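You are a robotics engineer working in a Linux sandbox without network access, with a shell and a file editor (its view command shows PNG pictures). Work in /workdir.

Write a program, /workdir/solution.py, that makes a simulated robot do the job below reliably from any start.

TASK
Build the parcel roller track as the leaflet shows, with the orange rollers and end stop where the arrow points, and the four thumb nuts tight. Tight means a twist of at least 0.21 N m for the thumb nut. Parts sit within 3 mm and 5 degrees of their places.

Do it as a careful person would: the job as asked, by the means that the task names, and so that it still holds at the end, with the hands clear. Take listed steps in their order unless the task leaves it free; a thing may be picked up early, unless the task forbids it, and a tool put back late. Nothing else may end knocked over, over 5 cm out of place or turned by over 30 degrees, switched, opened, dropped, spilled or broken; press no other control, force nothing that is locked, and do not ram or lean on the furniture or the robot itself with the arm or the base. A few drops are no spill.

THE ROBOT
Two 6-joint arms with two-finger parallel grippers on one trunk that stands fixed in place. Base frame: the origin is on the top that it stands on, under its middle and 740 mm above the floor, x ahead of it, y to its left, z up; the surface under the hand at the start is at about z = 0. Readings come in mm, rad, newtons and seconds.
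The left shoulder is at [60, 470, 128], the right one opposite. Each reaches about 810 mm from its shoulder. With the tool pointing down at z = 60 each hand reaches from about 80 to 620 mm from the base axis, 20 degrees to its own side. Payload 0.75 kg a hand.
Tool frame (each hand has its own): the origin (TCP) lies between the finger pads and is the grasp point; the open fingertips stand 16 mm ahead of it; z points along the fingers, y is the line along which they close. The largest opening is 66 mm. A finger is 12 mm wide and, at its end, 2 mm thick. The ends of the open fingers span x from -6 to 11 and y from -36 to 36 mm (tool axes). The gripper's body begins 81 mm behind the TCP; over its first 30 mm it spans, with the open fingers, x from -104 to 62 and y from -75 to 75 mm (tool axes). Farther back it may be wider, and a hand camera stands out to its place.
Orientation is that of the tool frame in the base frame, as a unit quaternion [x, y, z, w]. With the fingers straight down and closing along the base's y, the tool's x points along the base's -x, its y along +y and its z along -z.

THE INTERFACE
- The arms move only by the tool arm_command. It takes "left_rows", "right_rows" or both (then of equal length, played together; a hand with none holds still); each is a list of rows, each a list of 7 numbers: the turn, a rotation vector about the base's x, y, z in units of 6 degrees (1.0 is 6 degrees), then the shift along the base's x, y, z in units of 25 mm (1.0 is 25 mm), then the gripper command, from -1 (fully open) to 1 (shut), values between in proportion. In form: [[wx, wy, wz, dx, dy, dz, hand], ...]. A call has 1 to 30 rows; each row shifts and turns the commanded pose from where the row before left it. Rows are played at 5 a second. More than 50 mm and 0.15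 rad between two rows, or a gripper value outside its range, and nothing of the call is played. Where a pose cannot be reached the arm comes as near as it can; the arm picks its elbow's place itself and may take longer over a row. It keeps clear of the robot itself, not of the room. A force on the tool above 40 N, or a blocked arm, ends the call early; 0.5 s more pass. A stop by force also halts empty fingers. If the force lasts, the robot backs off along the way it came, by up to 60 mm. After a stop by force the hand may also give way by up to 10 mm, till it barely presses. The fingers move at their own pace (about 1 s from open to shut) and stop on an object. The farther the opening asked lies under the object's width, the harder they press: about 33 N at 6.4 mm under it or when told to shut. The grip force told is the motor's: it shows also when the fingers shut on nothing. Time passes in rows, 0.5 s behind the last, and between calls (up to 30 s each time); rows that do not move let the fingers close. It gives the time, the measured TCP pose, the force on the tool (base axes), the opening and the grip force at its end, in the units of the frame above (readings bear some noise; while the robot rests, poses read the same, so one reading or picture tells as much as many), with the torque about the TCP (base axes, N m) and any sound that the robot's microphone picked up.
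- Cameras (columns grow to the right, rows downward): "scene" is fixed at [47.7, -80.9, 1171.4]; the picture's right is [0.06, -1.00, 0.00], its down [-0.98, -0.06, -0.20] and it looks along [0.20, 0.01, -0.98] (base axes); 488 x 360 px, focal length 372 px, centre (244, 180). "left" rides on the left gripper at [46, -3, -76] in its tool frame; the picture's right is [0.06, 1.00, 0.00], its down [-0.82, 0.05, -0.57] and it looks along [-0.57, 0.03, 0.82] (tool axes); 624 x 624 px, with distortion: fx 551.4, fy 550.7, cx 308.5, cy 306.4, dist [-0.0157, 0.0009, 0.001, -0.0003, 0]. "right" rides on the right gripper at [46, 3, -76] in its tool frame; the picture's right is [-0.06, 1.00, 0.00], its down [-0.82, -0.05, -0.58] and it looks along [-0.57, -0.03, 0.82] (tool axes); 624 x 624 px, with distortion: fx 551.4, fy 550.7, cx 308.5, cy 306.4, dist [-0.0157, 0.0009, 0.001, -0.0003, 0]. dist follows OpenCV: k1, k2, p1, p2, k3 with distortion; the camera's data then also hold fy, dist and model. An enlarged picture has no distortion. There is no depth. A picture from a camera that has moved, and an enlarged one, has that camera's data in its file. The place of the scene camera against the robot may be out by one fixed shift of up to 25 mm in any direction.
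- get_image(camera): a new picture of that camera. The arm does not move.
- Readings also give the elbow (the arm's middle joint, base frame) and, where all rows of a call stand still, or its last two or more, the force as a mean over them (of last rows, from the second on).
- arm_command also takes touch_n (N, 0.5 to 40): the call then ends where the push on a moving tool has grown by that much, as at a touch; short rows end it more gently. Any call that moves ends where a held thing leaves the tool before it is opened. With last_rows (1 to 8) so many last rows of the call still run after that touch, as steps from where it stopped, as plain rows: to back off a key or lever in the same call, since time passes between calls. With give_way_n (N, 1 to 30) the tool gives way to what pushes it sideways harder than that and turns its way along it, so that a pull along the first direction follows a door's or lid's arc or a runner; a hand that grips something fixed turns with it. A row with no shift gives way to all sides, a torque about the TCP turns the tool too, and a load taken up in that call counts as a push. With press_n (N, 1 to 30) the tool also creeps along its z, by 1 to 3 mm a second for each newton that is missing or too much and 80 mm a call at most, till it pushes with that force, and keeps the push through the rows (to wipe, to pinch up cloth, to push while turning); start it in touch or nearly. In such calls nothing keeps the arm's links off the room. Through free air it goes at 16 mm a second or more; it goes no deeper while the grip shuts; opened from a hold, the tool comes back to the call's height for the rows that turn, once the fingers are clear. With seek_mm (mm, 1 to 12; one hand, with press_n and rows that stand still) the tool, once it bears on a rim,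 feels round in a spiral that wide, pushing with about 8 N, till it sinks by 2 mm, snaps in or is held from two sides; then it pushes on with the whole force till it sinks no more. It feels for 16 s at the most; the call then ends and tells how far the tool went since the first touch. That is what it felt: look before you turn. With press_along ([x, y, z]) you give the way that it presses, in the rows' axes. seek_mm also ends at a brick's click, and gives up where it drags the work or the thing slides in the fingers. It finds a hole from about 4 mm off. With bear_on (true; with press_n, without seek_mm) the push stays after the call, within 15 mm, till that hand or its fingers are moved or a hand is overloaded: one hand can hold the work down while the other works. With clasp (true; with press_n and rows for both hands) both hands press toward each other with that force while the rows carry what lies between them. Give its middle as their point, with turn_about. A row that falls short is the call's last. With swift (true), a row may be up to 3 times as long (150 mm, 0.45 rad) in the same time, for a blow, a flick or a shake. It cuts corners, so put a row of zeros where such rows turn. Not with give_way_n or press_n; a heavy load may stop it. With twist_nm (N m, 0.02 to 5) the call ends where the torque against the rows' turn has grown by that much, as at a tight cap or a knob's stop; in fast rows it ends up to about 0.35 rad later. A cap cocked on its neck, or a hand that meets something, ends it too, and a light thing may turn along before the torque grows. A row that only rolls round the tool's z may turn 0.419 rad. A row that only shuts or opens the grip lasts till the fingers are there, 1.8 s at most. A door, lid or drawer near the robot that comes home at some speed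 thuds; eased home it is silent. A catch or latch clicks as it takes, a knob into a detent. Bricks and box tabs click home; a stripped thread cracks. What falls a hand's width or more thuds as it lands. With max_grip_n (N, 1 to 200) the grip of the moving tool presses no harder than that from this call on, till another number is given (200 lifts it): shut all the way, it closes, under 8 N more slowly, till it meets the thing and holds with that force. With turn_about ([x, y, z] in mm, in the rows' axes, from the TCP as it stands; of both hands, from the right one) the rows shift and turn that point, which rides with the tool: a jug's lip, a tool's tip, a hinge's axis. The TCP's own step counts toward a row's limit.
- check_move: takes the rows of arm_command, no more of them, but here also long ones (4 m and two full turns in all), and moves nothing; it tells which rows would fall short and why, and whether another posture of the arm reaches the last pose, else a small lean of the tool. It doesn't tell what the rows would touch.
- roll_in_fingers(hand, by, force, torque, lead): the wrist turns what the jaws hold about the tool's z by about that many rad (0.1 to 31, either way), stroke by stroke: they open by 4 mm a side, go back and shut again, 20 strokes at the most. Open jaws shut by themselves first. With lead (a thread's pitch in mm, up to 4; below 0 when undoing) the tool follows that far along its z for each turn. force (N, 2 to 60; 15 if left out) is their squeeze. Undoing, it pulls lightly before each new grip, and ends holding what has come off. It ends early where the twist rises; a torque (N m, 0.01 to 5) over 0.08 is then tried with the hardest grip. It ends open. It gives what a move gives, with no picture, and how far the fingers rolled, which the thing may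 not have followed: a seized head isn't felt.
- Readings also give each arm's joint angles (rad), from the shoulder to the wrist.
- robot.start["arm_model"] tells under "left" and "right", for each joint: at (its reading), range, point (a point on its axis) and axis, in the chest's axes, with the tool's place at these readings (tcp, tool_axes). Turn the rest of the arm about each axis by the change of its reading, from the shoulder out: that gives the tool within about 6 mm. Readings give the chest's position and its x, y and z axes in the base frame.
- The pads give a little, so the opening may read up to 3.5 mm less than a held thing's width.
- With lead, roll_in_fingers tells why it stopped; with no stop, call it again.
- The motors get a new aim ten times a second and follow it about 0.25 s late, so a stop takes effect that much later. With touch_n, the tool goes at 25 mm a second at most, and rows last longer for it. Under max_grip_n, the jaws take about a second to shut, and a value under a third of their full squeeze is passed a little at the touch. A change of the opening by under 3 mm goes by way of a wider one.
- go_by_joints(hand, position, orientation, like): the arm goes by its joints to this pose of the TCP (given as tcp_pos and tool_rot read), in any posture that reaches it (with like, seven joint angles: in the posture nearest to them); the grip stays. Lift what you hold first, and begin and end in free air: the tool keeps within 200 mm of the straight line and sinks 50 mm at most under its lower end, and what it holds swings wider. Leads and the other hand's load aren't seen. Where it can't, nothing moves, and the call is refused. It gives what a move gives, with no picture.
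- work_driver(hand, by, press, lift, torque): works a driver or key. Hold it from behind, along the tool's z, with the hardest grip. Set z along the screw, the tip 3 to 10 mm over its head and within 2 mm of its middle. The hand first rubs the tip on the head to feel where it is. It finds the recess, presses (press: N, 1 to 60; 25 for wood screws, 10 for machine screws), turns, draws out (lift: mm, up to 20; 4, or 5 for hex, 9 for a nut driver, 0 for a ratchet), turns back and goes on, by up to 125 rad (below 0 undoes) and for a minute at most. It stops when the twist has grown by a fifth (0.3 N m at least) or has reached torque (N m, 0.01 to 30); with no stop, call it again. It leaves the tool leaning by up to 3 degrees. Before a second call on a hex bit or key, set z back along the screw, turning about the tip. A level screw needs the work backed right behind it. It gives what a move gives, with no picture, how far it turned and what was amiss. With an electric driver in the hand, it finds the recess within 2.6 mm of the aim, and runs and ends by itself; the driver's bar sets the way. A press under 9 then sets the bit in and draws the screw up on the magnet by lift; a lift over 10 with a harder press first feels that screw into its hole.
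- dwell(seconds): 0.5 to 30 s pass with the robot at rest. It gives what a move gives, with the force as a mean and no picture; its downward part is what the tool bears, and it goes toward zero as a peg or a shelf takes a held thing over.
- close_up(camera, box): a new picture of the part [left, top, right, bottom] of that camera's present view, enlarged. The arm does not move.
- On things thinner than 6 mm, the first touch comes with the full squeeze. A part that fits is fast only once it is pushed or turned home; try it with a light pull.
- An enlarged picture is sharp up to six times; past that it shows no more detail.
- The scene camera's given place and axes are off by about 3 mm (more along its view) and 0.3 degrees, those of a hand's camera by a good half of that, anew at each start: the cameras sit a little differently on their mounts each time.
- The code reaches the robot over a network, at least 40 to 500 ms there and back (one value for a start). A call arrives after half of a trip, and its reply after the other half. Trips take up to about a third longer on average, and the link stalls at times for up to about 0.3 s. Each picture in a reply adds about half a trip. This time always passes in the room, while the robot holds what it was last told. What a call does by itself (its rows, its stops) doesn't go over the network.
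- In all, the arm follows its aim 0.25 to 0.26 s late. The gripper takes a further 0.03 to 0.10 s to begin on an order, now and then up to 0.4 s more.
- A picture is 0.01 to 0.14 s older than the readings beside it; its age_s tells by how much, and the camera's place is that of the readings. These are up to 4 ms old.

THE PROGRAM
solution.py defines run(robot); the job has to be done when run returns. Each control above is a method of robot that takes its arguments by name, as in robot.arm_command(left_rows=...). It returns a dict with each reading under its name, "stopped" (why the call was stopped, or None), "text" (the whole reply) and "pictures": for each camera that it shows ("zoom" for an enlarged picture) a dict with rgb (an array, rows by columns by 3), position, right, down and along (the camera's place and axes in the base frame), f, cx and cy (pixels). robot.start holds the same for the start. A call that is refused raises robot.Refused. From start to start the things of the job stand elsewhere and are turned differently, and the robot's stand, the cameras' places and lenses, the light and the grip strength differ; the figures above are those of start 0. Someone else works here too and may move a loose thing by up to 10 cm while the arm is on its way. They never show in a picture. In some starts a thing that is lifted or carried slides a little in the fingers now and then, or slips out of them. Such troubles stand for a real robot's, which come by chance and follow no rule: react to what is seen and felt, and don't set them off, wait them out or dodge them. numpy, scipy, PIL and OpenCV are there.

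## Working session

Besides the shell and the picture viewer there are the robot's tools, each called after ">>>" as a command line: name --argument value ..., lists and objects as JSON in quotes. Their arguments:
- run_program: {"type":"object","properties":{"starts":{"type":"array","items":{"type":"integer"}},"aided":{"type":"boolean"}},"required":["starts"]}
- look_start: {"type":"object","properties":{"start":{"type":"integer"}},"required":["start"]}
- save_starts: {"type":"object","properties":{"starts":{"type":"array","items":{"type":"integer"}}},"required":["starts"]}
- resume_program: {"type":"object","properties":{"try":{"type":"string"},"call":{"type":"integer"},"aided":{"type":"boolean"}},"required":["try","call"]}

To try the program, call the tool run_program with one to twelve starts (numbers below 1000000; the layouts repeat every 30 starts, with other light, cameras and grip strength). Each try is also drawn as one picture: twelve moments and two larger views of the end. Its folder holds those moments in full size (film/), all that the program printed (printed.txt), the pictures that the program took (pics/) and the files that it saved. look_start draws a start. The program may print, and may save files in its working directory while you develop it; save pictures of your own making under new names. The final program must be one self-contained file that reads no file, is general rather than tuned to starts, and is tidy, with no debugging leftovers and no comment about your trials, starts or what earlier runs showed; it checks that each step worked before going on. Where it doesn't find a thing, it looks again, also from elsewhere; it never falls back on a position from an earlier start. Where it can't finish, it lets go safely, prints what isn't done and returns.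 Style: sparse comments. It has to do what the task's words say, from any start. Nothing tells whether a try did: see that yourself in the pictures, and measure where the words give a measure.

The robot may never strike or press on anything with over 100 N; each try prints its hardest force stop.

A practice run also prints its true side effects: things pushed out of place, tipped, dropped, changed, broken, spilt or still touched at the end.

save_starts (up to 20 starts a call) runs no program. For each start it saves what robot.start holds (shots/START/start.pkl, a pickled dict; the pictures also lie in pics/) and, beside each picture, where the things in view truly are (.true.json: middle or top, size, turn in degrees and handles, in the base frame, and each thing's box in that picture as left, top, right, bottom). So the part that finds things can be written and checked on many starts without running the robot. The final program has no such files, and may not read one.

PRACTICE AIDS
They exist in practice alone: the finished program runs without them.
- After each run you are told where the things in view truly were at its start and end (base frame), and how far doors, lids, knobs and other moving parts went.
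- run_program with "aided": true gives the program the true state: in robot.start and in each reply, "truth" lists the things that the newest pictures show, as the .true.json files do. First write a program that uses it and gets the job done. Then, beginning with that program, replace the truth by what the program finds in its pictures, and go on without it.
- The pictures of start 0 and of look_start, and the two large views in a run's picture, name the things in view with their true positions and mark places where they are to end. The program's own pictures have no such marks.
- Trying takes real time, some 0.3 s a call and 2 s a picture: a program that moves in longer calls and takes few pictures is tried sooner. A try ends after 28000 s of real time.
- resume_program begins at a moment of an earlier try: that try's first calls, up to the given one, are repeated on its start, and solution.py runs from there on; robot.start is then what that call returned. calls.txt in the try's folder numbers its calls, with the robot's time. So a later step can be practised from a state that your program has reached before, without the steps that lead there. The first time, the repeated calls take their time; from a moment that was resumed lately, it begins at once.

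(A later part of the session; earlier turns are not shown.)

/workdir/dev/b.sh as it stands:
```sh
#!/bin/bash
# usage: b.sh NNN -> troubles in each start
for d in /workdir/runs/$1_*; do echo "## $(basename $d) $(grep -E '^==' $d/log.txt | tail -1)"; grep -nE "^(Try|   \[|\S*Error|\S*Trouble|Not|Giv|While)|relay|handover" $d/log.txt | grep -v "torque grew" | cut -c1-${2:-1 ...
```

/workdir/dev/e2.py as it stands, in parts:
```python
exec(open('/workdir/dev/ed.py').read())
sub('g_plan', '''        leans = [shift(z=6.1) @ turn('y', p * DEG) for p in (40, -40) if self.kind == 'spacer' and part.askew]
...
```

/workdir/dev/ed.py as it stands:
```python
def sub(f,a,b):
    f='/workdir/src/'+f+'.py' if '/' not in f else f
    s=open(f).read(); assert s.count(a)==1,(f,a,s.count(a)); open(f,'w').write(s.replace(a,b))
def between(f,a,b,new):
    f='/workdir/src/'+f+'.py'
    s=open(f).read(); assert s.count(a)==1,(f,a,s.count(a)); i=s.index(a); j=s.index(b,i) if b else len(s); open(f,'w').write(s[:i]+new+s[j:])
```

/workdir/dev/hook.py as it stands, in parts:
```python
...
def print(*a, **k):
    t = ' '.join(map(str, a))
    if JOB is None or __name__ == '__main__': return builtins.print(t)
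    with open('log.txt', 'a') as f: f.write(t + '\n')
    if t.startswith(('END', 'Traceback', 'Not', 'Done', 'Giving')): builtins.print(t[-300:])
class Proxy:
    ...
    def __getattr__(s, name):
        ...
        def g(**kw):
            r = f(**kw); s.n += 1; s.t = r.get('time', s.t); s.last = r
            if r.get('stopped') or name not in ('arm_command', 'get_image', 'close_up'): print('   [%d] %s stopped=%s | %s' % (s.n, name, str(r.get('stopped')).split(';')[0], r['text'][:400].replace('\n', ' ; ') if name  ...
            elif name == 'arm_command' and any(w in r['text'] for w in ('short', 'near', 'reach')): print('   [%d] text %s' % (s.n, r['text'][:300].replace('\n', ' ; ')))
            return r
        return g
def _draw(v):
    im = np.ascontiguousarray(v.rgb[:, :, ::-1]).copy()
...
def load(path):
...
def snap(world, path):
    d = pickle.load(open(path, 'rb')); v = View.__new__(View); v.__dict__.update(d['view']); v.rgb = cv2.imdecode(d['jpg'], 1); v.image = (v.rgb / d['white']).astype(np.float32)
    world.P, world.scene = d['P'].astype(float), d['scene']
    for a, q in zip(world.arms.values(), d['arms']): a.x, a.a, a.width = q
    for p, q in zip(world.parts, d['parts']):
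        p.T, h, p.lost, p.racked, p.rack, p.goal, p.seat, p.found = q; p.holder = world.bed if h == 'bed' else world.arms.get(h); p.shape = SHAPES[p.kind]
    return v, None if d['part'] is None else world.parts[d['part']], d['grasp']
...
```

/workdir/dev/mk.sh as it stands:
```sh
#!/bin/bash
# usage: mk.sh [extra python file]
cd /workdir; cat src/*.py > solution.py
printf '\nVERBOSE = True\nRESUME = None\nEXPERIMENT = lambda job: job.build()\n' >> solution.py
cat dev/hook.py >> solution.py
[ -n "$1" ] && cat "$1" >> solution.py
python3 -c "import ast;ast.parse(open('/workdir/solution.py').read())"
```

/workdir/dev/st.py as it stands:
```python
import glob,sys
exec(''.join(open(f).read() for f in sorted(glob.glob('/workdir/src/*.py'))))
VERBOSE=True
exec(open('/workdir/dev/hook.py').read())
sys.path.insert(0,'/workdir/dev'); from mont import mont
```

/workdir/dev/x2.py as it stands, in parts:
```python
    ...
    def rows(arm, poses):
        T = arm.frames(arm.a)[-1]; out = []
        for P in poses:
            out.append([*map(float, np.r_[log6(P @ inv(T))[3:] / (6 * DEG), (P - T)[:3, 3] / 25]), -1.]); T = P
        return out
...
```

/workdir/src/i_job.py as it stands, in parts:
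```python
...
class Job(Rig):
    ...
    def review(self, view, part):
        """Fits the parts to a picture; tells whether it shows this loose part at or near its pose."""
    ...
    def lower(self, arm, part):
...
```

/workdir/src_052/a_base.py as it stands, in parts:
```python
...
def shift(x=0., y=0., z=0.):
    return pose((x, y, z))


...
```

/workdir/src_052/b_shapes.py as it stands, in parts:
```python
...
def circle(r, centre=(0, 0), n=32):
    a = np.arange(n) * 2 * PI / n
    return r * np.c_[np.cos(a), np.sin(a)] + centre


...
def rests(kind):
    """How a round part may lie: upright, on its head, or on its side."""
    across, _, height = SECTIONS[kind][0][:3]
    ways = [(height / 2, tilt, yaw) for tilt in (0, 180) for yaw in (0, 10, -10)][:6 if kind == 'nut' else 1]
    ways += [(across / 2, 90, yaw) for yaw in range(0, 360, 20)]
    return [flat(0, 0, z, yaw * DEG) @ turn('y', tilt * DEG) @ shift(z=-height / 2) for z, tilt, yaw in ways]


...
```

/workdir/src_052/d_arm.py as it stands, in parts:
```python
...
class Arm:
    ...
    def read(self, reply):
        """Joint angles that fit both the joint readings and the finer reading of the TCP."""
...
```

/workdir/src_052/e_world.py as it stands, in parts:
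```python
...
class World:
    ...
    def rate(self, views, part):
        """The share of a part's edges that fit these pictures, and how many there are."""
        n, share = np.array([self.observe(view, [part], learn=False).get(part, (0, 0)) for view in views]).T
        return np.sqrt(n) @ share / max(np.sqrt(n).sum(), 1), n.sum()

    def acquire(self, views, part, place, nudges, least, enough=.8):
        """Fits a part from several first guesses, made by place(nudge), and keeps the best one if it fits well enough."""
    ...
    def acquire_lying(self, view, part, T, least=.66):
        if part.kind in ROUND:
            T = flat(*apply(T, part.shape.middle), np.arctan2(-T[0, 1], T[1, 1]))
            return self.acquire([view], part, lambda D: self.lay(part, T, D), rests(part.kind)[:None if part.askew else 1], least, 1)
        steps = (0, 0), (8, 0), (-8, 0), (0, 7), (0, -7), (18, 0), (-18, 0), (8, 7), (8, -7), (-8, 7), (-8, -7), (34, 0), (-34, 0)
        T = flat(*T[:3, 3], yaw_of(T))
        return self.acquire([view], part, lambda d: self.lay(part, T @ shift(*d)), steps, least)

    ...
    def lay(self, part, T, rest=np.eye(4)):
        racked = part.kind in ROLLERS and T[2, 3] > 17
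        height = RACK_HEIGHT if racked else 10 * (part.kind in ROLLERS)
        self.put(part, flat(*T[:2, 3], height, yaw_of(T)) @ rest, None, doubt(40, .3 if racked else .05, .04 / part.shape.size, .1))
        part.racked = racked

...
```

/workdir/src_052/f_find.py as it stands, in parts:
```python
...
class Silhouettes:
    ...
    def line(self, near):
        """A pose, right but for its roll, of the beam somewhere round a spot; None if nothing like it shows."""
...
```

View /workdir/view/a.png

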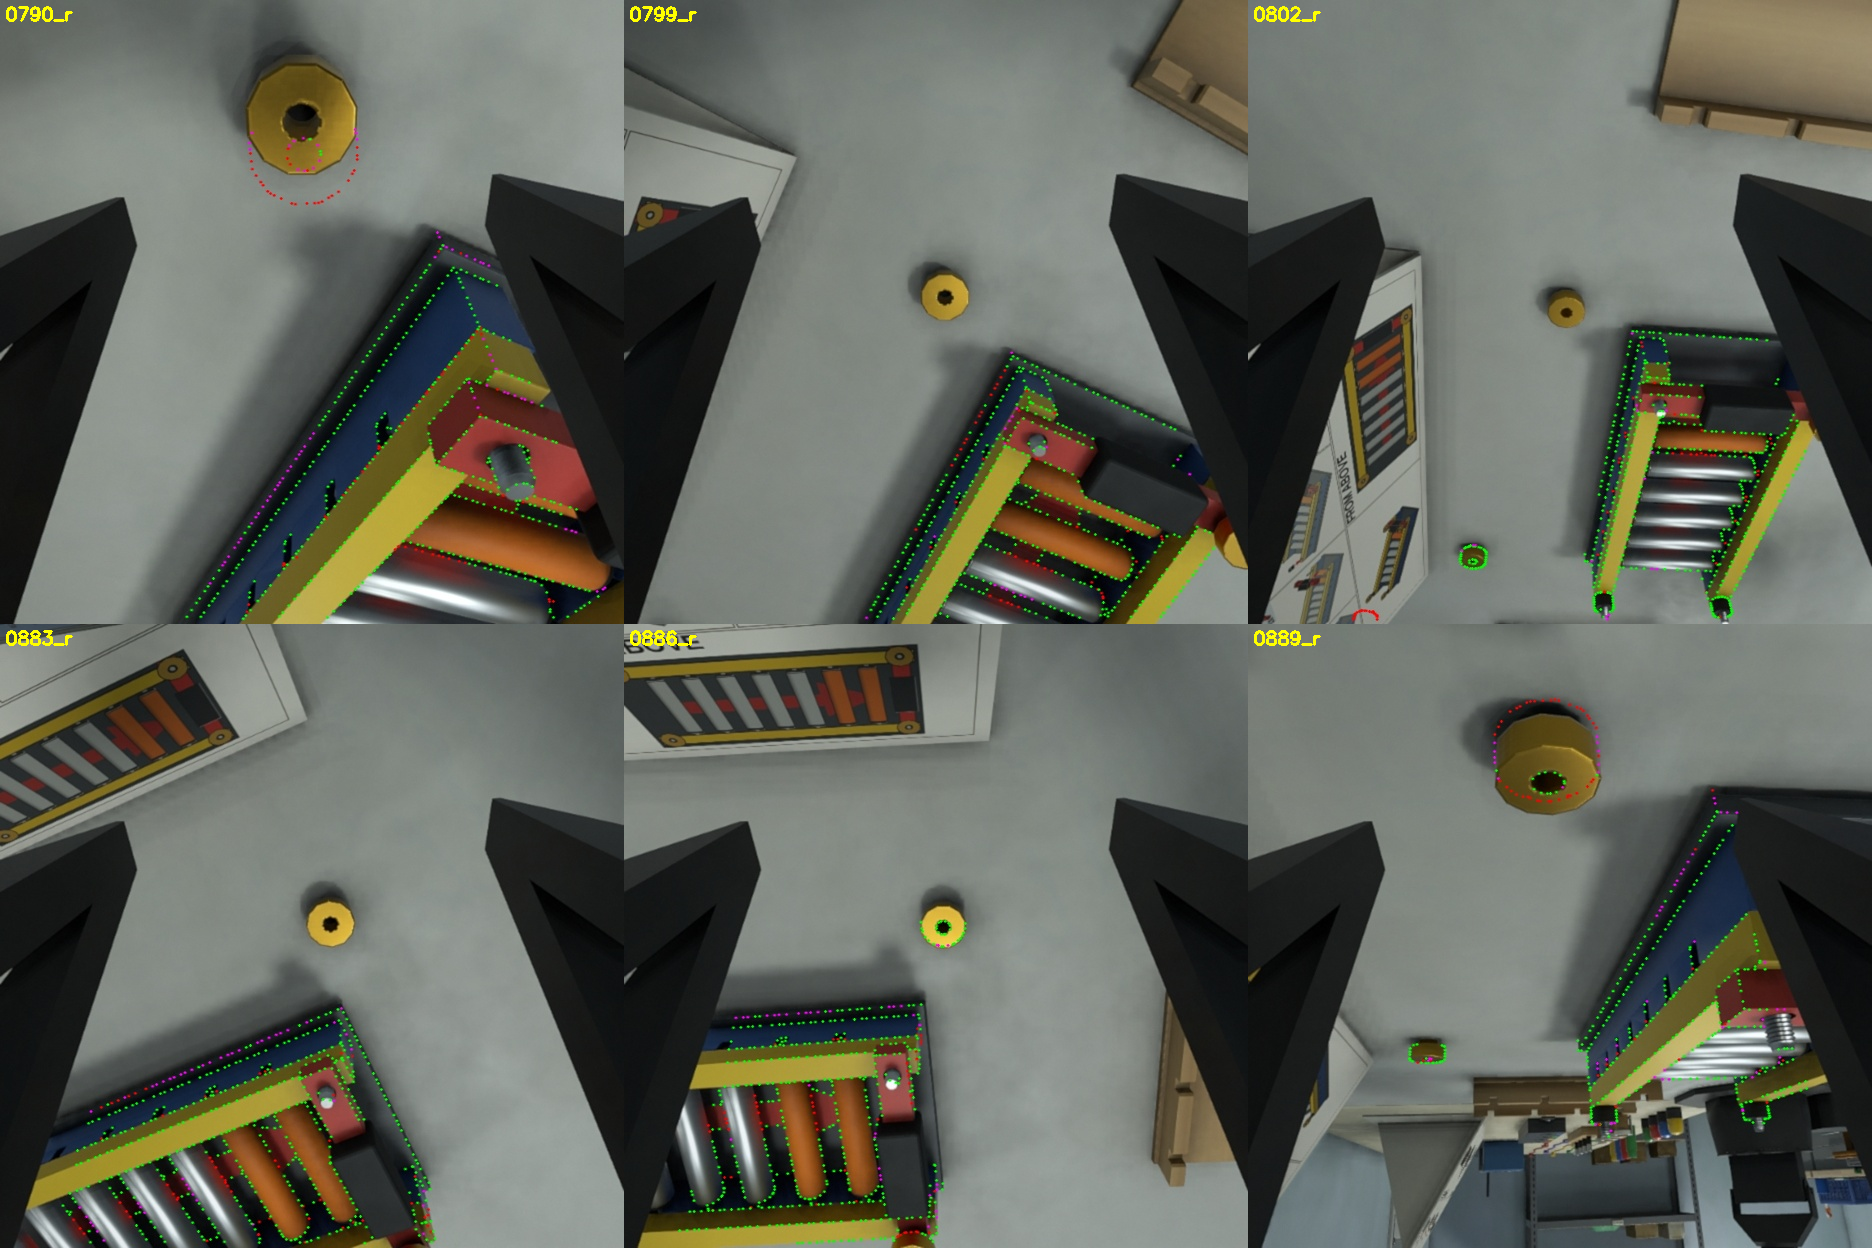

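```bash
cd /workdir && python3 - <<'E'
exec(open('/workdir/dev/ed.py').read())
sub('e_world', """            return self.acquire([view], part, lambda D: self.lay(part, T, D), rests(part.kind)[:None if part.askew else 1], least, 1)
""", """            upright, *others = rests(part.kind)
            ways = [shift(*d) @ upright for d in [(0, 0), *circle(8, n=6)]] + others * part.askew
            return self.acquire([view], part, lambda D: self.lay(part, T, D), ways, least, 1 if part.askew else .8)
""")
E
cat > dev/v8.py <<'E'
exec(open('/workdir/dev/st.py').read())
run='runs/052_start1086'
J, n = load(sorted(glob.glob(run + '/state_*_end.pkl'))[-1]); W = J.world
for k in 790,:
    v,p,_=snap(W,run+'/snap/%04d.pkl'%k); p.askew=False
    print(J.review(v,p), p.T[:3,3], W.rate([v],p))
E
python3 dev/v8.py
python3 - <<'E'
import glob,re,collections
C=collections.Counter(); rows=[]
for f in sorted(glob.glob('/workdir/runs/0[3-5]*/log.txt')):
    L=open(f).read().split('\n')
    if not any(l.startswith('== rail') for l in L): continue
    kind=None; picks=0; since=0; ev=[]
    for i,l in enumerate(L):
        if l.startswith('== '): kind=l.split()[1]
        if l.startswith('   width'): picks+=1; since=i
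        if 'left the tool' in l and l.startswith('   ['):
            ev.append((kind,picks,i-since)); C[kind]+=1
    rows.append((f.split('/')[3],ev, L[-3][:30] if len(L)>3 else ''))
for r in rows:
    if r[1]: print(r)
print(len(rows),C)
E
```

```text
True [ 425.04 -169.23   -0.  ] (np.float64(0.9335494337947114), np.float64(47.0))
('030_start10', [('bar', 0, 349)], 'Not done: guide bar, end stop,')
('030_start15', [('rail', 0, 72)], 'Done: the track is built and i')
('032_start0', [('stop', 15, 17)], 'Not done: end stop, thumb nut,')
('033_start19', [('bar', 11, 3), ('bar', 12, 2)], 'Done: the track is built and i')
('035_start10', [('rail', 1, 1), ('stop', 13, 1)], 'Done: the track is built and i')
('035_start22', [('stop', 12, 3), ('nut', 20, 52)], 'Done: the track is built and i')
('035_start23', [('nut', 16, 46)], 'Not done: notched rail')
('035_start26', [('nut', 20, 3)], 'Not done: thumb nut, thumb nut')
('035_start28', [('nut', 17, 3)], 'Not done: notched rail')
('040_start130', [('stop', 14, 3)], 'Done: the track is built and i')
('052_start1031', [('rail', 2, 3)], 'Done: the track is built and i')
('052_start1086', [('bar', 11, 3)], 'Done: the track is built and i')
55 Counter({'bar': 4, 'stop': 4, 'nut': 4, 'rail': 3})
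```

```bash
cd /workdir && python3 - <<'E'
s=open('dev/hook.py').read()
s=s.replace("""            return r
        return g
def _draw""","""            for line in r['text'].split('\\n'):
                if any(w in line.lower() for w in ('sound', 'heard', 'crack', 'thud', 'click')): print('   [%d] sound %s' % (s.n, line[:200]))
            return r
        return g
def _draw""")
open('dev/hook.py','w').write(s)
E
dev/mk.sh && df -h /workdir | tail -1
```

```text
/dev/vda        252G   16G   66G  19% /
```

>>> run_program --starts '[192,193,194,195,196,197,198,199,200,201,202,203]'

```text
start 192: the program ran to its end; ended at 1635 s after 1067 calls; force stops 0; side effects: none; picture: runs/053_start192/film.png
truly, at the start (base frame, mm): track bed middle [289.0, 92.0, 39.0], turned -85.0 degrees; notched rail middle [359.0, 295.0, 15.0], turned 4.0 degrees; guide bar middle [379.0, 359.0, 8.0], turned 0.0 degrees; spacer middle [495.0, -130.0, 6.0], turned 108.0 degrees; notched rail middle [402.0, -175.0, 15.0], turned 0.0 degrees; guide bar middle [361.0, -224.0, 8.0], turned -5.0 degrees; spacer middle [91.0, -37.0, 6.0], turned -146.0 degrees; end stop middle [476.0, 7.0, 12.0], turned 0.0 degrees; steel roller middle [257.0, 450.0, 24.0], turned 0.0 degrees; steel roller middle [257.0, -330.0, 24.0], turned 0.0 degrees; steel roller middle [369.0, 450.0, 24.0], turned 0.0 degrees; steel roller middle [371.0, -330.0, 24.0], turned 0.0 degrees; steel roller middle [425.0, 450.0, 24.0], turned 0.0 degrees; brake roller middle [315.0, 450.0, 24.0], turned 0.0 degrees; brake roller middle [313.0, -330.0, 24.0], turned 0.0 degrees; thumb nut middle [479.0, 120.0, 8.0], turned -96.0 degrees
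truly, at the end (base frame, mm): track bed middle [289.0, 91.0, 39.0], turned -85.0 degrees; notched rail middle [348.0, 96.0, 26.0], turned -85.0 degrees; guide bar middle [348.0, 96.0, 49.0], turned -85.0 degrees; spacer middle [336.0, 239.0, 63.0], turned 128.0 degrees; notched rail middle [229.0, 86.0, 26.0], turned 95.0 degrees; guide bar middle [229.0, 86.0, 49.0], turned 95.0 degrees; spacer middle [217.0, 228.0, 63.0], turned 118.0 degrees; end stop middle [301.0, -51.0, 69.0], turned -85.0 degrees; steel roller middle [281.0, 163.0, 33.0], turned 95.0 degrees; steel roller middle [290.0, 55.0, 33.0], turned 95.0 degrees; steel roller middle [278.0, 199.0, 33.0], turned 95.0 degrees; steel roller middle [286.0, 90.0, 33.0], turned 95.0 degrees; steel roller middle [284.0, 127.0, 33.0], turned 95.0 degrees; brake roller middle [293.0, 19.0, 33.0], turned 95.0 degrees; brake roller middle [296.0, -16.0, 33.0], turned -85.0 degrees; thumb nut middle [336.0, 238.0, 76.0], turned 1.0 degrees
Done: the track is built and its nuts are tight.
END call 1067 t 1634.7 cpu 43 MB 231

start 193: the program ran to its end; ended at 1607 s after 1092 calls; force stops 0; side effects: none; picture: runs/053_start193/film.png
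truly, at the start (base frame, mm): track bed middle [296.0, 33.0, 39.0], turned -88.0 degrees; notched rail middle [387.0, 251.0, 15.0], turned 2.0 degrees; guide bar middle [325.0, 299.0, 8.0], turned 1.0 degrees; spacer middle [419.0, 195.0, 6.0], turned -123.0 degrees; notched rail middle [313.0, -206.0, 15.0], turned -11.0 degrees; guide bar middle [356.0, -277.0, 8.0], turned -1.0 degrees; spacer middle [135.0, 4.0, 6.0], turned -111.0 degrees; end stop middle [489.0, 2.0, 12.0], turned -5.0 degrees; steel roller middle [257.0, 400.0, 24.0], turned 0.0 degrees; steel roller middle [257.0, -380.0, 24.0], turned 0.0 degrees; steel roller middle [369.0, 400.0, 24.0], turned 0.0 degrees; steel roller middle [371.0, -380.0, 24.0], turned 0.0 degrees; steel roller middle [425.0, 400.0, 24.0], turned 0.0 degrees; brake roller middle [315.0, 400.0, 24.0], turned 0.0 degrees; brake roller middle [313.0, -380.0, 24.0], turned 0.0 degrees; thumb nut middle [537.0, 328.0, 8.0], turned 88.0 degrees
truly, at the end (base frame, mm): track bed middle [296.0, 33.0, 39.0], turned -89.0 degrees; notched rail middle [356.0, 35.0, 26.0], turned -88.0 degrees; guide bar middle [355.0, 34.0, 49.0], turned 92.0 degrees; notched rail middle [235.0, 31.0, 26.0], turned 91.0 degrees; guide bar middle [235.0, 31.0, 49.0], turned 91.0 degrees; spacer middle [351.0, 176.0, 63.0], turned -155.0 degrees; end stop middle [299.0, -109.0, 69.0], turned -89.0 degrees; steel roller middle [290.0, 141.0, 33.0], turned 91.0 degrees; steel roller middle [293.0, 33.0, 33.0], turned -88.0 degrees; steel roller middle [291.0, 104.0, 33.0], turned 92.0 degrees; steel roller middle [294.0, -4.0, 33.0], turned -88.0 degrees; steel roller middle [292.0, 69.0, 33.0], turned 92.0 degrees; brake roller middle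 [295.0, -40.0, 33.0], turned 91.0 degrees; brake roller middle [296.0, -75.0, 33.0], turned -88.0 degrees; thumb nut middle [352.0, 176.0, 76.0], turned 114.0 degrees; thumb nut middle [232.0, 173.0, 76.0], turned 0.0 degrees
Done: the track is built and its nuts are tight.
END call 1092 t 1606.5 cpu 44 MB 253

start 194: the program ran to its end; ended at 1592 s after 1031 calls; force stops 0; side effects: none; picture: runs/053_start194/film.png
truly, at the start (base frame, mm): track bed middle [183.0, 26.0, 39.0], turned -106.0 degrees; notched rail middle [381.0, 235.0, 15.0], turned 0.0 degrees; guide bar middle [196.0, 283.0, 8.0], turned -1.0 degrees; spacer middle [330.0, -101.0, 6.0], turned 50.0 degrees; notched rail middle [399.0, -223.0, 15.0], turned 2.0 degrees; guide bar middle [280.0, -275.0, 8.0], turned -174.0 degrees; spacer middle [401.0, 186.0, 6.0], turned -19.0 degrees; end stop middle [456.0, -19.0, 12.0], turned 3.0 degrees; steel roller middle [257.0, 400.0, 24.0], turned 0.0 degrees; steel roller middle [257.0, -380.0, 24.0], turned 0.0 degrees; steel roller middle [369.0, 400.0, 24.0], turned 0.0 degrees; steel roller middle [371.0, -380.0, 24.0], turned 0.0 degrees; steel roller middle [425.0, 400.0, 24.0], turned 0.0 degrees; brake roller middle [315.0, 400.0, 24.0], turned 0.0 degrees; brake roller middle [313.0, -380.0, 24.0], turned 0.0 degrees; thumb nut middle [458.0, 194.0, 8.0], turned 80.0 degrees
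truly, at the end (base frame, mm): track bed middle [182.0, 26.0, 39.0], turned -106.0 degrees; notched rail middle [124.0, 42.0, 26.0], turned -106.0 degrees; guide bar middle [124.0, 43.0, 49.0], turned -106.0 degrees; notched rail middle [239.0, 10.0, 26.0], turned 74.0 degrees; guide bar middle [239.0, 10.0, 49.0], turned -106.0 degrees; spacer middle [163.0, 179.0, 63.0], turned -95.0 degrees; end stop middle [143.0, -111.0, 69.0], turned -106.0 degrees; steel roller middle [202.0, 95.0, 33.0], turned 74.0 degrees; steel roller middle [181.0, 25.0, 33.0], turned 74.0 degrees; steel roller middle [192.0, 61.0, 33.0], turned 74.0 degrees; steel roller middle [173.0, -10.0, 33.0], turned -106.0 degrees; steel roller middle [211.0, 130.0, 33.0], turned 74.0 degrees; brake roller middle [163.0, -43.0, 33.0], turned 74.0 degrees; brake roller middle [153.0, -78.0, 33.0], turned -106.0 degrees; thumb nut middle [278.0, 147.0, 76.0], turned 170.0 degrees; thumb nut middle [86.0, -95.0, 76.0], turned 127.0 degrees
Done: the track is built and its nuts are tight.
END call 1031 t 1592.0 cpu 37 MB 231

start 195: the program ran to its end; ended at 1677 s after 1078 calls; force stops 0; side effects: none; picture: runs/053_start195/film.png
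truly, at the start (base frame, mm): track bed middle [243.0, 81.0, 39.0], turned -71.0 degrees; notched rail middle [324.0, 307.0, 15.0], turned 0.0 degrees; guide bar middle [331.0, 340.0, 8.0], turned 0.0 degrees; spacer middle [442.0, 129.0, 6.0], turned -153.0 degrees; notched rail middle [316.0, -184.0, 15.0], turned 1.0 degrees; guide bar middle [324.0, -238.0, 8.0], turned 0.0 degrees; spacer middle [434.0, 259.0, 6.0], turned -35.0 degrees; end stop middle [427.0, 4.0, 12.0], turned -13.0 degrees; steel roller middle [207.0, 450.0, 24.0], turned 0.0 degrees; steel roller middle [207.0, -330.0, 24.0], turned 0.0 degrees; steel roller middle [319.0, 450.0, 24.0], turned 0.0 degrees; steel roller middle [321.0, -330.0, 24.0], turned 0.0 degrees; steel roller middle [375.0, 450.0, 24.0], turned 0.0 degrees; brake roller middle [265.0, 450.0, 24.0], turned 0.0 degrees; brake roller middle [263.0, -330.0, 24.0], turned 0.0 degrees; thumb nut middle [440.0, 402.0, 8.0], turned 25.0 degrees
truly, at the end (base frame, mm): track bed middle [242.0, 81.0, 39.0], turned -71.0 degrees; notched rail middle [300.0, 100.0, 26.0], turned -71.0 degrees; guide bar middle [299.0, 101.0, 49.0], turned -71.0 degrees; spacer middle [253.0, 234.0, 63.0], turned -165.0 degrees; notched rail middle [185.0, 61.0, 26.0], turned 109.0 degrees; guide bar middle [185.0, 60.0, 49.0], turned -71.0 degrees; spacer middle [139.0, 195.0, 63.0], turned -48.0 degrees; end stop middle [289.0, -53.0, 69.0], turned -72.0 degrees; steel roller middle [233.0, 116.0, 33.0], turned 109.0 degrees; steel roller middle [257.0, 48.0, 33.0], turned -71.0 degrees; steel roller middle [209.0, 184.0, 33.0], turned 109.0 degrees; steel roller middle [245.0, 82.0, 33.0], turned 109.0 degrees; steel roller middle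 [221.0, 150.0, 33.0], turned -71.0 degrees; brake roller middle [269.0, 14.0, 33.0], turned 109.0 degrees; brake roller middle [280.0, -20.0, 33.0], turned -71.0 degrees; thumb nut middle [252.0, 235.0, 76.0], turned 83.0 degrees
Done: the track is built and its nuts are tight.
END call 1078 t 1676.5 cpu 40 MB 222

start 196: the program ran to its end; ended at 2180 s after 1254 calls; force stops 0; side effects: none; picture: runs/053_start196/film.png
truly, at the start (base frame, mm): track bed middle [153.0, 37.0, 39.0], turned 84.0 degrees; notched rail middle [370.0, 254.0, 15.0], turned -1.0 degrees; guide bar middle [370.0, 297.0, 8.0], turned -1.0 degrees; spacer middle [495.0, 338.0, 6.0], turned -2.0 degrees; notched rail middle [274.0, -192.0, 15.0], turned 177.0 degrees; guide bar middle [392.0, -250.0, 8.0], turned -2.0 degrees; spacer middle [408.0, -82.0, 6.0], turned -172.0 degrees; end stop middle [500.0, 36.0, 12.0], turned -1.0 degrees; steel roller middle [257.0, 400.0, 24.0], turned 0.0 degrees; steel roller middle [257.0, -380.0, 24.0], turned 0.0 degrees; steel roller middle [369.0, 400.0, 24.0], turned 0.0 degrees; steel roller middle [371.0, -380.0, 24.0], turned 0.0 degrees; steel roller middle [425.0, 400.0, 24.0], turned 0.0 degrees; brake roller middle [315.0, 400.0, 24.0], turned 0.0 degrees; brake roller middle [313.0, -380.0, 24.0], turned 0.0 degrees; thumb nut middle [431.0, 169.0, 8.0], turned -126.0 degrees
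truly, at the end (base frame, mm): track bed middle [153.0, 38.0, 39.0], turned 84.0 degrees; notched rail middle [94.0, 44.0, 26.0], turned -96.0 degrees; guide bar middle [94.0, 44.0, 49.0], turned -96.0 degrees; spacer middle [79.0, -98.0, 63.0], turned -28.0 degrees; notched rail middle [212.0, 32.0, 26.0], turned -96.0 degrees; guide bar middle [212.0, 32.0, 49.0], turned 84.0 degrees; spacer middle [199.0, -109.0, 63.0], turned -129.0 degrees; end stop middle [168.0, 179.0, 69.0], turned 84.0 degrees; steel roller middle [157.0, 74.0, 33.0], turned 84.0 degrees; steel roller middle [142.0, -69.0, 33.0], turned -96.0 degrees; steel roller middle [154.0, 38.0, 33.0], turned 84.0 degrees; steel roller middle [146.0, -33.0, 33.0], turned -96.0 degrees; steel roller middle [150.0, 3.0, 33.0], turned 84.0 degrees; brake roller middle [164.0, 145.0, 33.0], turned 84.0 degrees; brake roller middle [160.0, 111.0, 33.0], turned -96.0 degrees; thumb nut middle [108.0, 185.0, 76.0], turned -78.0 degrees
Done: the track is built and its nuts are tight.
END call 1254 t 2179.3 cpu 47 MB 266

start 197: the program ran to its end; ended at 1726 s after 1016 calls; force stops 0; side effects: none; picture: runs/053_start197/film.png
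truly, at the start (base frame, mm): track bed middle [205.0, 1.0, 39.0], turned -77.0 degrees; notched rail middle [364.0, 250.0, 15.0], turned 0.0 degrees; guide bar middle [425.0, 292.0, 8.0], turned 1.0 degrees; spacer middle [164.0, 243.0, 6.0], turned -137.0 degrees; notched rail middle [402.0, -224.0, 15.0], turned 0.0 degrees; guide bar middle [358.0, -285.0, 8.0], turned 2.0 degrees; spacer middle [440.0, -157.0, 6.0], turned -103.0 degrees; end stop middle [499.0, 35.0, 12.0], turned 3.0 degrees; steel roller middle [257.0, 400.0, 24.0], turned 0.0 degrees; steel roller middle [369.0, 400.0, 24.0], turned 0.0 degrees; steel roller middle [371.0, -380.0, 24.0], turned 0.0 degrees; steel roller middle [425.0, 400.0, 24.0], turned 0.0 degrees; brake roller middle [315.0, 400.0, 24.0], turned 0.0 degrees; brake roller middle [313.0, -380.0, 24.0], turned 0.0 degrees; thumb nut middle [383.0, 93.0, 8.0], turned 179.0 degrees; thumb nut middle [455.0, 203.0, 8.0], turned -65.0 degrees
truly, at the end (base frame, mm): track bed middle [205.0, 1.0, 39.0], turned -77.0 degrees; notched rail middle [264.0, 14.0, 26.0], turned -77.0 degrees; guide bar middle [263.0, 15.0, 49.0], turned -77.0 degrees; spacer middle [232.0, 153.0, 63.0], turned -124.0 degrees; notched rail middle [145.0, -13.0, 26.0], turned 103.0 degrees; guide bar middle [145.0, -13.0, 49.0], turned 103.0 degrees; spacer middle [114.0, 126.0, 63.0], turned 15.0 degrees; end stop middle [236.0, -138.0, 69.0], turned -77.0 degrees; steel roller middle [198.0, 36.0, 33.0], turned 103.0 degrees; steel roller middle [214.0, -35.0, 33.0], turned -77.0 degrees; steel roller middle [190.0, 71.0, 33.0], turned 103.0 degrees; steel roller middle [207.0, 1.0, 33.0], turned -77.0 degrees; steel roller middle [182.0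, 106.0, 33.0], turned 103.0 degrees; brake roller middle [222.0, -70.0, 33.0], turned 103.0 degrees; brake roller middle [230.0, -105.0, 33.0], turned -77.0 degrees; thumb nut middle [231.0, 153.0, 76.0], turned -105.0 degrees
Done: the track is built and its nuts are tight.
END call 1016 t 1726.3 cpu 41 MB 226

start 198: the program ran to its end; ended at 1931 s after 1186 calls; force stops 0; side effects: none; picture: runs/053_start198/film.png
truly, at the start (base frame, mm): track bed middle [270.0, 43.0, 39.0], turned -91.0 degrees; notched rail middle [381.0, 235.0, 15.0], turned 0.0 degrees; guide bar middle [290.0, 291.0, 8.0], turned -4.0 degrees; spacer middle [479.0, -118.0, 6.0], turned 26.0 degrees; notched rail middle [376.0, -227.0, 15.0], turned 1.0 degrees; guide bar middle [381.0, -270.0, 8.0], turned 0.0 degrees; spacer middle [408.0, -175.0, 6.0], turned -126.0 degrees; end stop middle [492.0, -11.0, 12.0], turned 8.0 degrees; steel roller middle [257.0, 400.0, 24.0], turned 0.0 degrees; steel roller middle [257.0, -380.0, 24.0], turned 0.0 degrees; steel roller middle [369.0, 400.0, 24.0], turned 0.0 degrees; steel roller middle [371.0, -380.0, 24.0], turned 0.0 degrees; steel roller middle [425.0, 400.0, 24.0], turned 0.0 degrees; brake roller middle [315.0, 400.0, 24.0], turned 0.0 degrees; brake roller middle [313.0, -380.0, 24.0], turned 0.0 degrees; thumb nut middle [450.0, 169.0, 8.0], turned -174.0 degrees
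truly, at the end (base frame, mm): track bed middle [270.0, 43.0, 39.0], turned -91.0 degrees; notched rail middle [330.0, 43.0, 26.0], turned -91.0 degrees; guide bar middle [329.0, 43.0, 49.0], turned -91.0 degrees; spacer middle [331.0, 184.0, 63.0], turned 53.0 degrees; notched rail middle [210.0, 45.0, 26.0], turned 89.0 degrees; guide bar middle [210.0, 45.0, 49.0], turned 89.0 degrees; end stop middle [268.0, -98.0, 69.0], turned -91.0 degrees; steel roller middle [270.0, 152.0, 33.0], turned 89.0 degrees; steel roller middle [268.0, 8.0, 33.0], turned -91.0 degrees; steel roller middle [269.0, 115.0, 33.0], turned 89.0 degrees; steel roller middle [268.0, 44.0, 33.0], turned -91.0 degrees; steel roller middle [269.0, 80.0, 33.0], turned 89.0 degrees; brake roller middle [267.0, -28.0, 33.0], turned 89.0 degrees; brake roller middle [266.0, -64.0, 33.0], turned -91.0 degrees; thumb nut middle [212.0, 186.0, 76.0], turned 179.0 degrees; thumb nut middle [332.0, 184.0, 76.0], turned -92.0 degrees
Done: the track is built and its nuts are tight.
END call 1186 t 1930.8 cpu 44 MB 231

start 199: the program ran to its end; ended at 1715 s after 1157 calls; force stops 0; side effects: none; picture: runs/053_start199/film.png
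truly, at the start (base frame, mm): track bed middle [288.0, 132.0, 39.0], turned -85.0 degrees; notched rail middle [364.0, 354.0, 15.0], turned -1.0 degrees; guide bar middle [401.0, 397.0, 8.0], turned 2.0 degrees; spacer middle [131.0, 139.0, 6.0], turned 138.0 degrees; notched rail middle [233.0, -109.0, 15.0], turned 173.0 degrees; guide bar middle [381.0, -170.0, 8.0], turned 0.0 degrees; spacer middle [417.0, 72.0, 6.0], turned 49.0 degrees; end stop middle [482.0, 139.0, 12.0], turned -7.0 degrees; steel roller middle [257.0, 500.0, 24.0], turned 0.0 degrees; steel roller middle [257.0, -280.0, 24.0], turned 0.0 degrees; steel roller middle [369.0, 500.0, 24.0], turned 0.0 degrees; steel roller middle [371.0, -280.0, 24.0], turned 0.0 degrees; steel roller middle [425.0, 500.0, 24.0], turned 0.0 degrees; brake roller middle [315.0, 500.0, 24.0], turned 0.0 degrees; brake roller middle [313.0, -280.0, 24.0], turned 0.0 degrees; thumb nut middle [418.0, 142.0, 8.0], turned -139.0 degrees
truly, at the end (base frame, mm): track bed middle [287.0, 131.0, 39.0], turned -85.0 degrees; notched rail middle [347.0, 137.0, 26.0], turned -85.0 degrees; guide bar middle [347.0, 136.0, 49.0], turned -85.0 degrees; spacer middle [216.0, 268.0, 63.0], turned 127.0 degrees; notched rail middle [228.0, 127.0, 26.0], turned -85.0 degrees; guide bar middle [228.0, 126.0, 49.0], turned 95.0 degrees; spacer middle [336.0, 277.0, 63.0], turned 27.0 degrees; end stop middle [298.0, -10.0, 69.0], turned 94.0 degrees; steel roller middle [280.0, 204.0, 33.0], turned -85.0 degrees; steel roller middle [286.0, 133.0, 33.0], turned 95.0 degrees; steel roller middle [277.0, 240.0, 33.0], turned -85.0 degrees; steel roller middle [289.0, 97.0, 33.0], turned 95.0 degrees; steel roller middle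 [283.0, 168.0, 33.0], turned -85.0 degrees; brake roller middle [292.0, 61.0, 33.0], turned -85.0 degrees; brake roller middle [295.0, 25.0, 33.0], turned -85.0 degrees; thumb nut middle [216.0, 268.0, 76.0], turned -21.0 degrees
Done: the track is built and its nuts are tight.
END call 1157 t 1714.9 cpu 49 MB 223

start 200: the program ran to its end; ended at 4170 s after 2754 calls; force stops 0; side effects: none; picture: runs/053_start200/film.png
truly, at the start (base frame, mm): track bed middle [287.0, 64.0, 39.0], turned -87.0 degrees; notched rail middle [122.0, 212.0, 15.0], turned 92.0 degrees; guide bar middle [322.0, 298.0, 8.0], turned 14.0 degrees; spacer middle [416.0, 113.0, 6.0], turned 71.0 degrees; notched rail middle [423.0, -176.0, 15.0], turned 3.0 degrees; guide bar middle [381.0, -220.0, 8.0], turned 0.0 degrees; spacer middle [162.0, -65.0, 6.0], turned -43.0 degrees; end stop middle [481.0, 60.0, 12.0], turned 0.0 degrees; steel roller middle [257.0, 450.0, 24.0], turned 0.0 degrees; steel roller middle [257.0, -330.0, 24.0], turned 0.0 degrees; steel roller middle [369.0, 450.0, 24.0], turned 0.0 degrees; steel roller middle [371.0, -330.0, 24.0], turned 0.0 degrees; steel roller middle [425.0, 450.0, 24.0], turned 0.0 degrees; brake roller middle [315.0, 450.0, 24.0], turned 0.0 degrees; brake roller middle [313.0, -330.0, 24.0], turned 0.0 degrees; thumb nut middle [404.0, 174.0, 8.0], turned -75.0 degrees
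truly, at the end (base frame, mm): track bed middle [287.0, 64.0, 39.0], turned -87.0 degrees; notched rail middle [347.0, 67.0, 26.0], turned -87.0 degrees; guide bar middle [347.0, 66.0, 49.0], turned -87.0 degrees; notched rail middle [226.0, 61.0, 26.0], turned 93.0 degrees; guide bar middle [227.0, 61.0, 49.0], turned 93.0 degrees; spacer middle [340.0, 208.0, 63.0], turned -60.0 degrees; end stop middle [293.0, -78.0, 69.0], turned -87.0 degrees; steel roller middle [281.0, 136.0, 33.0], turned 93.0 degrees; steel roller middle [284.0, 64.0, 33.0], turned 92.0 degrees; steel roller middle [280.0, 172.0, 33.0], turned 93.0 degrees; steel roller middle [288.0, 28.0, 33.0], turned -88.0 degrees; steel roller middle [282.0, 100.0, 33.0], turned 93.0 degrees; brake roller middle [288.0, -8.0, 33.0], turned 93.0 degrees; brake roller middle [291.0, -44.0, 33.0], turned -87.0 degrees; thumb nut middle [220.0, 203.0, 76.0], turned 67.0 degrees; thumb nut middle [340.0, 208.0, 76.0], turned 70.0 degrees
Giving up: the thumb nuts do not get into place
Not done: thumb nut
END call 2754 t 4169.5 cpu 134 MB 245

start 201: the program ran to its end; ended at 1715 s after 1115 calls; force stops 0; side effects: none; picture: runs/053_start201/film.png
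truly, at the start (base frame, mm): track bed middle [247.0, 10.0, 39.0], turned 86.0 degrees; notched rail middle [360.0, 252.0, 15.0], turned -1.0 degrees; guide bar middle [342.0, 296.0, 8.0], turned -2.0 degrees; spacer middle [430.0, 4.0, 6.0], turned 40.0 degrees; notched rail middle [365.0, -223.0, 15.0], turned -1.0 degrees; guide bar middle [360.0, -280.0, 8.0], turned 1.0 degrees; spacer middle [443.0, 82.0, 6.0], turned -62.0 degrees; end stop middle [496.0, 49.0, 12.0], turned 1.0 degrees; steel roller middle [257.0, 400.0, 24.0], turned 0.0 degrees; steel roller middle [257.0, -380.0, 24.0], turned 0.0 degrees; steel roller middle [369.0, 400.0, 24.0], turned 0.0 degrees; steel roller middle [371.0, -380.0, 24.0], turned 0.0 degrees; steel roller middle [425.0, 400.0, 24.0], turned 0.0 degrees; brake roller middle [315.0, 400.0, 24.0], turned 0.0 degrees; brake roller middle [313.0, -380.0, 24.0], turned 0.0 degrees; thumb nut middle [397.0, 146.0, 8.0], turned 25.0 degrees
truly, at the end (base frame, mm): track bed middle [247.0, 10.0, 39.0], turned 86.0 degrees; notched rail middle [188.0, 15.0, 26.0], turned -94.0 degrees; guide bar middle [187.0, 15.0, 49.0], turned -94.0 degrees; notched rail middle [306.0, 6.0, 26.0], turned 86.0 degrees; guide bar middle [306.0, 6.0, 49.0], turned 86.0 degrees; spacer middle [176.0, -126.0, 63.0], turned -69.0 degrees; end stop middle [259.0, 152.0, 69.0], turned 85.0 degrees; steel roller middle [247.0, 11.0, 33.0], turned 86.0 degrees; steel roller middle [239.0, -98.0, 33.0], turned -94.0 degrees; steel roller middle [250.0, 47.0, 33.0], turned 86.0 degrees; steel roller middle [242.0, -61.0, 33.0], turned -94.0 degrees; steel roller middle [243.0, -26.0, 33.0], turned 86.0 degrees; brake roller middle [256.0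, 119.0, 33.0], turned 85.0 degrees; brake roller middle [253.0, 83.0, 33.0], turned -94.0 degrees; thumb nut middle [318.0, 147.0, 76.0], turned 104.0 degrees; thumb nut middle [198.0, 156.0, 76.0], turned -165.0 degrees
Done: the track is built and its nuts are tight.
END call 1115 t 1715.4 cpu 42 MB 224

start 202: the program ran to its end; ended at 1600 s after 1062 calls; force stops 0; side effects: none; picture: runs/053_start202/film.png
truly, at the start (base frame, mm): track bed middle [184.0, 14.0, 39.0], turned 102.0 degrees; notched rail middle [266.0, 231.0, 15.0], turned -3.0 degrees; guide bar middle [522.0, 290.0, 8.0], turned 6.0 degrees; spacer middle [409.0, -54.0, 6.0], turned 11.0 degrees; notched rail middle [343.0, -237.0, 15.0], turned 0.0 degrees; guide bar middle [361.0, -271.0, 8.0], turned 0.0 degrees; spacer middle [407.0, -174.0, 6.0], turned -85.0 degrees; end stop middle [471.0, -109.0, 12.0], turned -4.0 degrees; steel roller middle [257.0, 400.0, 24.0], turned 0.0 degrees; steel roller middle [257.0, -380.0, 24.0], turned 0.0 degrees; steel roller middle [369.0, 400.0, 24.0], turned 0.0 degrees; steel roller middle [371.0, -380.0, 24.0], turned 0.0 degrees; steel roller middle [425.0, 400.0, 24.0], turned 0.0 degrees; brake roller middle [315.0, 400.0, 24.0], turned 0.0 degrees; brake roller middle [313.0, -380.0, 24.0], turned 0.0 degrees; thumb nut middle [386.0, 58.0, 8.0], turned -97.0 degrees
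truly, at the end (base frame, mm): track bed middle [184.0, 13.0, 39.0], turned 102.0 degrees; notched rail middle [243.0, 25.0, 26.0], turned -78.0 degrees; guide bar middle [243.0, 26.0, 49.0], turned -78.0 degrees; spacer middle [272.0, -114.0, 63.0], turned 69.0 degrees; notched rail middle [125.0, -1.0, 26.0], turned 102.0 degrees; guide bar middle [125.0, -1.0, 49.0], turned 102.0 degrees; spacer middle [155.0, -139.0, 63.0], turned -28.0 degrees; end stop middle [154.0, 152.0, 69.0], turned -78.0 degrees; steel roller middle [194.0, -22.0, 33.0], turned -78.0 degrees; steel roller middle [202.0, -57.0, 33.0], turned -78.0 degrees; steel roller middle [179.0, 48.0, 33.0], turned 102.0 degrees; steel roller middle [209.0, -93.0, 33.0], turned -78.0 degrees; steel roller middle [187.0, 13.0, 33.0], turned 102.0 degrees; brake roller middle [164.0, 118.0, 33.0], turned -78.0 degrees; brake roller middle [171.0, 84.0, 33.0], turned -78.0 degrees; thumb nut middle [213.0, 164.0, 76.0], turned -24.0 degrees
Done: the track is built and its nuts are tight.
END call 1062 t 1600.3 cpu 43 MB 230

start 203: the program ran to its end; ended at 1564 s after 1126 calls; force stops 0; side effects: none; picture: runs/053_start203/film.png
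truly, at the start (base frame, mm): track bed middle [191.0, 41.0, 39.0], turned -94.0 degrees; notched rail middle [380.0, 256.0, 15.0], turned 0.0 degrees; guide bar middle [427.0, 296.0, 8.0], turned 2.0 degrees; spacer middle [357.0, -108.0, 6.0], turned 82.0 degrees; notched rail middle [218.0, -203.0, 15.0], turned 1.0 degrees; guide bar middle [452.0, -267.0, 8.0], turned -6.0 degrees; spacer middle [389.0, 30.0, 6.0], turned 97.0 degrees; end stop middle [441.0, 58.0, 12.0], turned -174.0 degrees; steel roller middle [257.0, 400.0, 24.0], turned 0.0 degrees; steel roller middle [257.0, -380.0, 24.0], turned 0.0 degrees; steel roller middle [369.0, 400.0, 24.0], turned 0.0 degrees; steel roller middle [371.0, -380.0, 24.0], turned 0.0 degrees; steel roller middle [425.0, 400.0, 24.0], turned 0.0 degrees; brake roller middle [315.0, 400.0, 24.0], turned 0.0 degrees; brake roller middle [313.0, -380.0, 24.0], turned 0.0 degrees; thumb nut middle [433.0, 205.0, 8.0], turned -81.0 degrees
truly, at the end (base frame, mm): track bed middle [190.0, 40.0, 39.0], turned -95.0 degrees; notched rail middle [250.0, 36.0, 26.0], turned -95.0 degrees; guide bar middle [250.0, 35.0, 49.0], turned -95.0 degrees; spacer middle [261.0, 177.0, 63.0], turned 33.0 degrees; notched rail middle [131.0, 45.0, 26.0], turned 85.0 degrees; guide bar middle [131.0, 46.0, 49.0], turned 85.0 degrees; spacer middle [141.0, 186.0, 63.0], turned 48.0 degrees; end stop middle [179.0, -102.0, 69.0], turned 85.0 degrees; steel roller middle [195.0, 112.0, 33.0], turned 85.0 degrees; steel roller middle [186.0, 4.0, 33.0], turned -95.0 degrees; steel roller middle [198.0, 149.0, 33.0], turned 85.0 degrees; steel roller middle [189.0, 41.0, 33.0], turned -95.0 degrees; steel roller middle [192.0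, 76.0, 33.0], turned 85.0 degrees; brake roller middle [183.0, -32.0, 33.0], turned 85.0 degrees; brake roller middle [183.0, -67.0, 33.0], turned -95.0 degrees; thumb nut middle [142.0, 187.0, 76.0], turned -7.0 degrees
Done: the track is built and its nuts are tight.
END call 1126 t 1563.7 cpu 44 MB 274
```

```bash
cd /workdir && cp -r src src_053 && dev/b.sh 053 150 30
```

```text
## 053_start192 == nut call 932 t 1393 lost []
450:  pick spacer at [ 496. -131.    0.] cost 12.5: right x0 face0 tilt10 relay(170,60)
654:  pick nut at [420.  16.  -0.] cost 14.8: left x-4 face0 tilt20 relay(140,-105)
## 053_start193 == nut call 968 t 1396 lost []
767:  pick nut at [426.  33.  -0.] cost 13.6: left x-2 face0 tilt10 relay(170,-60)
## 053_start194 == nut call 884 t 1352 lost []
643:  pick nut at [406.  18.   0.] cost 15.0: right x-4 face0 tilt20 relay(320,-90)
## 053_start195 == nut call 966 t 1473 lost []
## 053_start196 == nut call 1087 t 1885 lost []
78:   [93] arm_command stopped=stopped in row 7 (right hand): the held thing left the tool | 
79:   [93] sound heard: thud
80:Trying again: the right arm stopped in row 7 (right hand): the held thing left the tool; the commanded pose is now the measured one
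796:  pick nut at [415. -20.  -0.] cost 13.9: right x-2 face0 tilt10 relay(365,-105)
## 053_start197 == nut call 903 t 1501 lost []
397:  pick stop at [496.  36.  -0.] cost 15.5: left x-4 face0 tilt30 relay(350,-105)
## 053_start198 == nut call 1045 t 1676 lost []
466:  pick spacer at [ 478. -117.   -0.] cost 12.8: right x0 face0 tilt10 relay(155,60)
521:  pick spacer at [ 408. -173.   -0.] cost 12.7: right x1 face0 tilt0 relay(155,0)
576:Trying again: the thumb nut is not where it was
759:  pick nut at [430.  35.  -0.] cost 14.2: left x-2 face0 tilt10 relay(155,0)
## 053_start199 == nut call 1046 t 1525 lost []
97:Trying again: the notched rail is not where it was
## 053_start200 == nut call 2655 t 4007 lost ['nut']
98:   [102] arm_command stopped=stopped in row 2 (left hand): the held thing left the tool | 
99:Trying again: the left arm stopped in row 2 (left hand): the held thing left the tool; the commanded pose is now the measured one
124:  pick rail at [ 87. 215.   9.] cost 34.7: right x-90 face90 tilt46 handover(250) > left x1 face0 tilt0 goal [ 0. 60. 11.]
445:  pick stop at [480.  59.  -0.] cost 14.3: left x-12 face0 tilt10 relay(155,60)
711:  pick nut at [416.  20.  -0.] cost 14.1: left x-2 face0 tilt10 relay(155,-60)
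741:Trying again: the thumb nut is not to be seen in the fingers
742:   [1013] arm_command stopped=stopped in row 1 (right hand): the held thing left the tool | 
743:Trying again: the left arm stopped in row 1 (right hand): the held thing left the tool; the commanded pose is now the measured one
778:Trying again: the thumb nut is not to be found
1370:Giving up: the thumb nuts do not get into place
1374:Not done: thumb nut
## 053_start201 == nut call 975 t 1462 lost ['nut']
737:   [968] arm_command stopped=stopped in row 6 (right hand): the held thing left the tool | 
738:Trying again: the right arm stopped in row 6 (right hand): the held thing left the tool; the commanded pose is now the measured one
## 053_start202 == nut call 928 t 1365 lost []
412:  pick stop at [ 466. -108.   -0.] cost 12.3: right x0 face0 tilt10 relay(320,0)
673:  pick nut at [489.  63.  -0.] cost 13.3: left x-4 face0 tilt20 relay(350,-45)
## 053_start203 == nut call 1012 t 1370 lost []
111:   [116] arm_command stopped=stopped in row 7 (left hand): the held thing left the tool | 
112:Trying again: the left arm stopped in row 7 (left hand): the held thing left the tool; the commanded pose is now the measured one
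480:  pick stop at [447.  60.  -0.] cost 12.6: left x0 face0 tilt10 relay(320,0)
755:  pick nut at [500. -81.   0.] cost 13.3: right x-4 face0 tilt20 relay(335,60)
```

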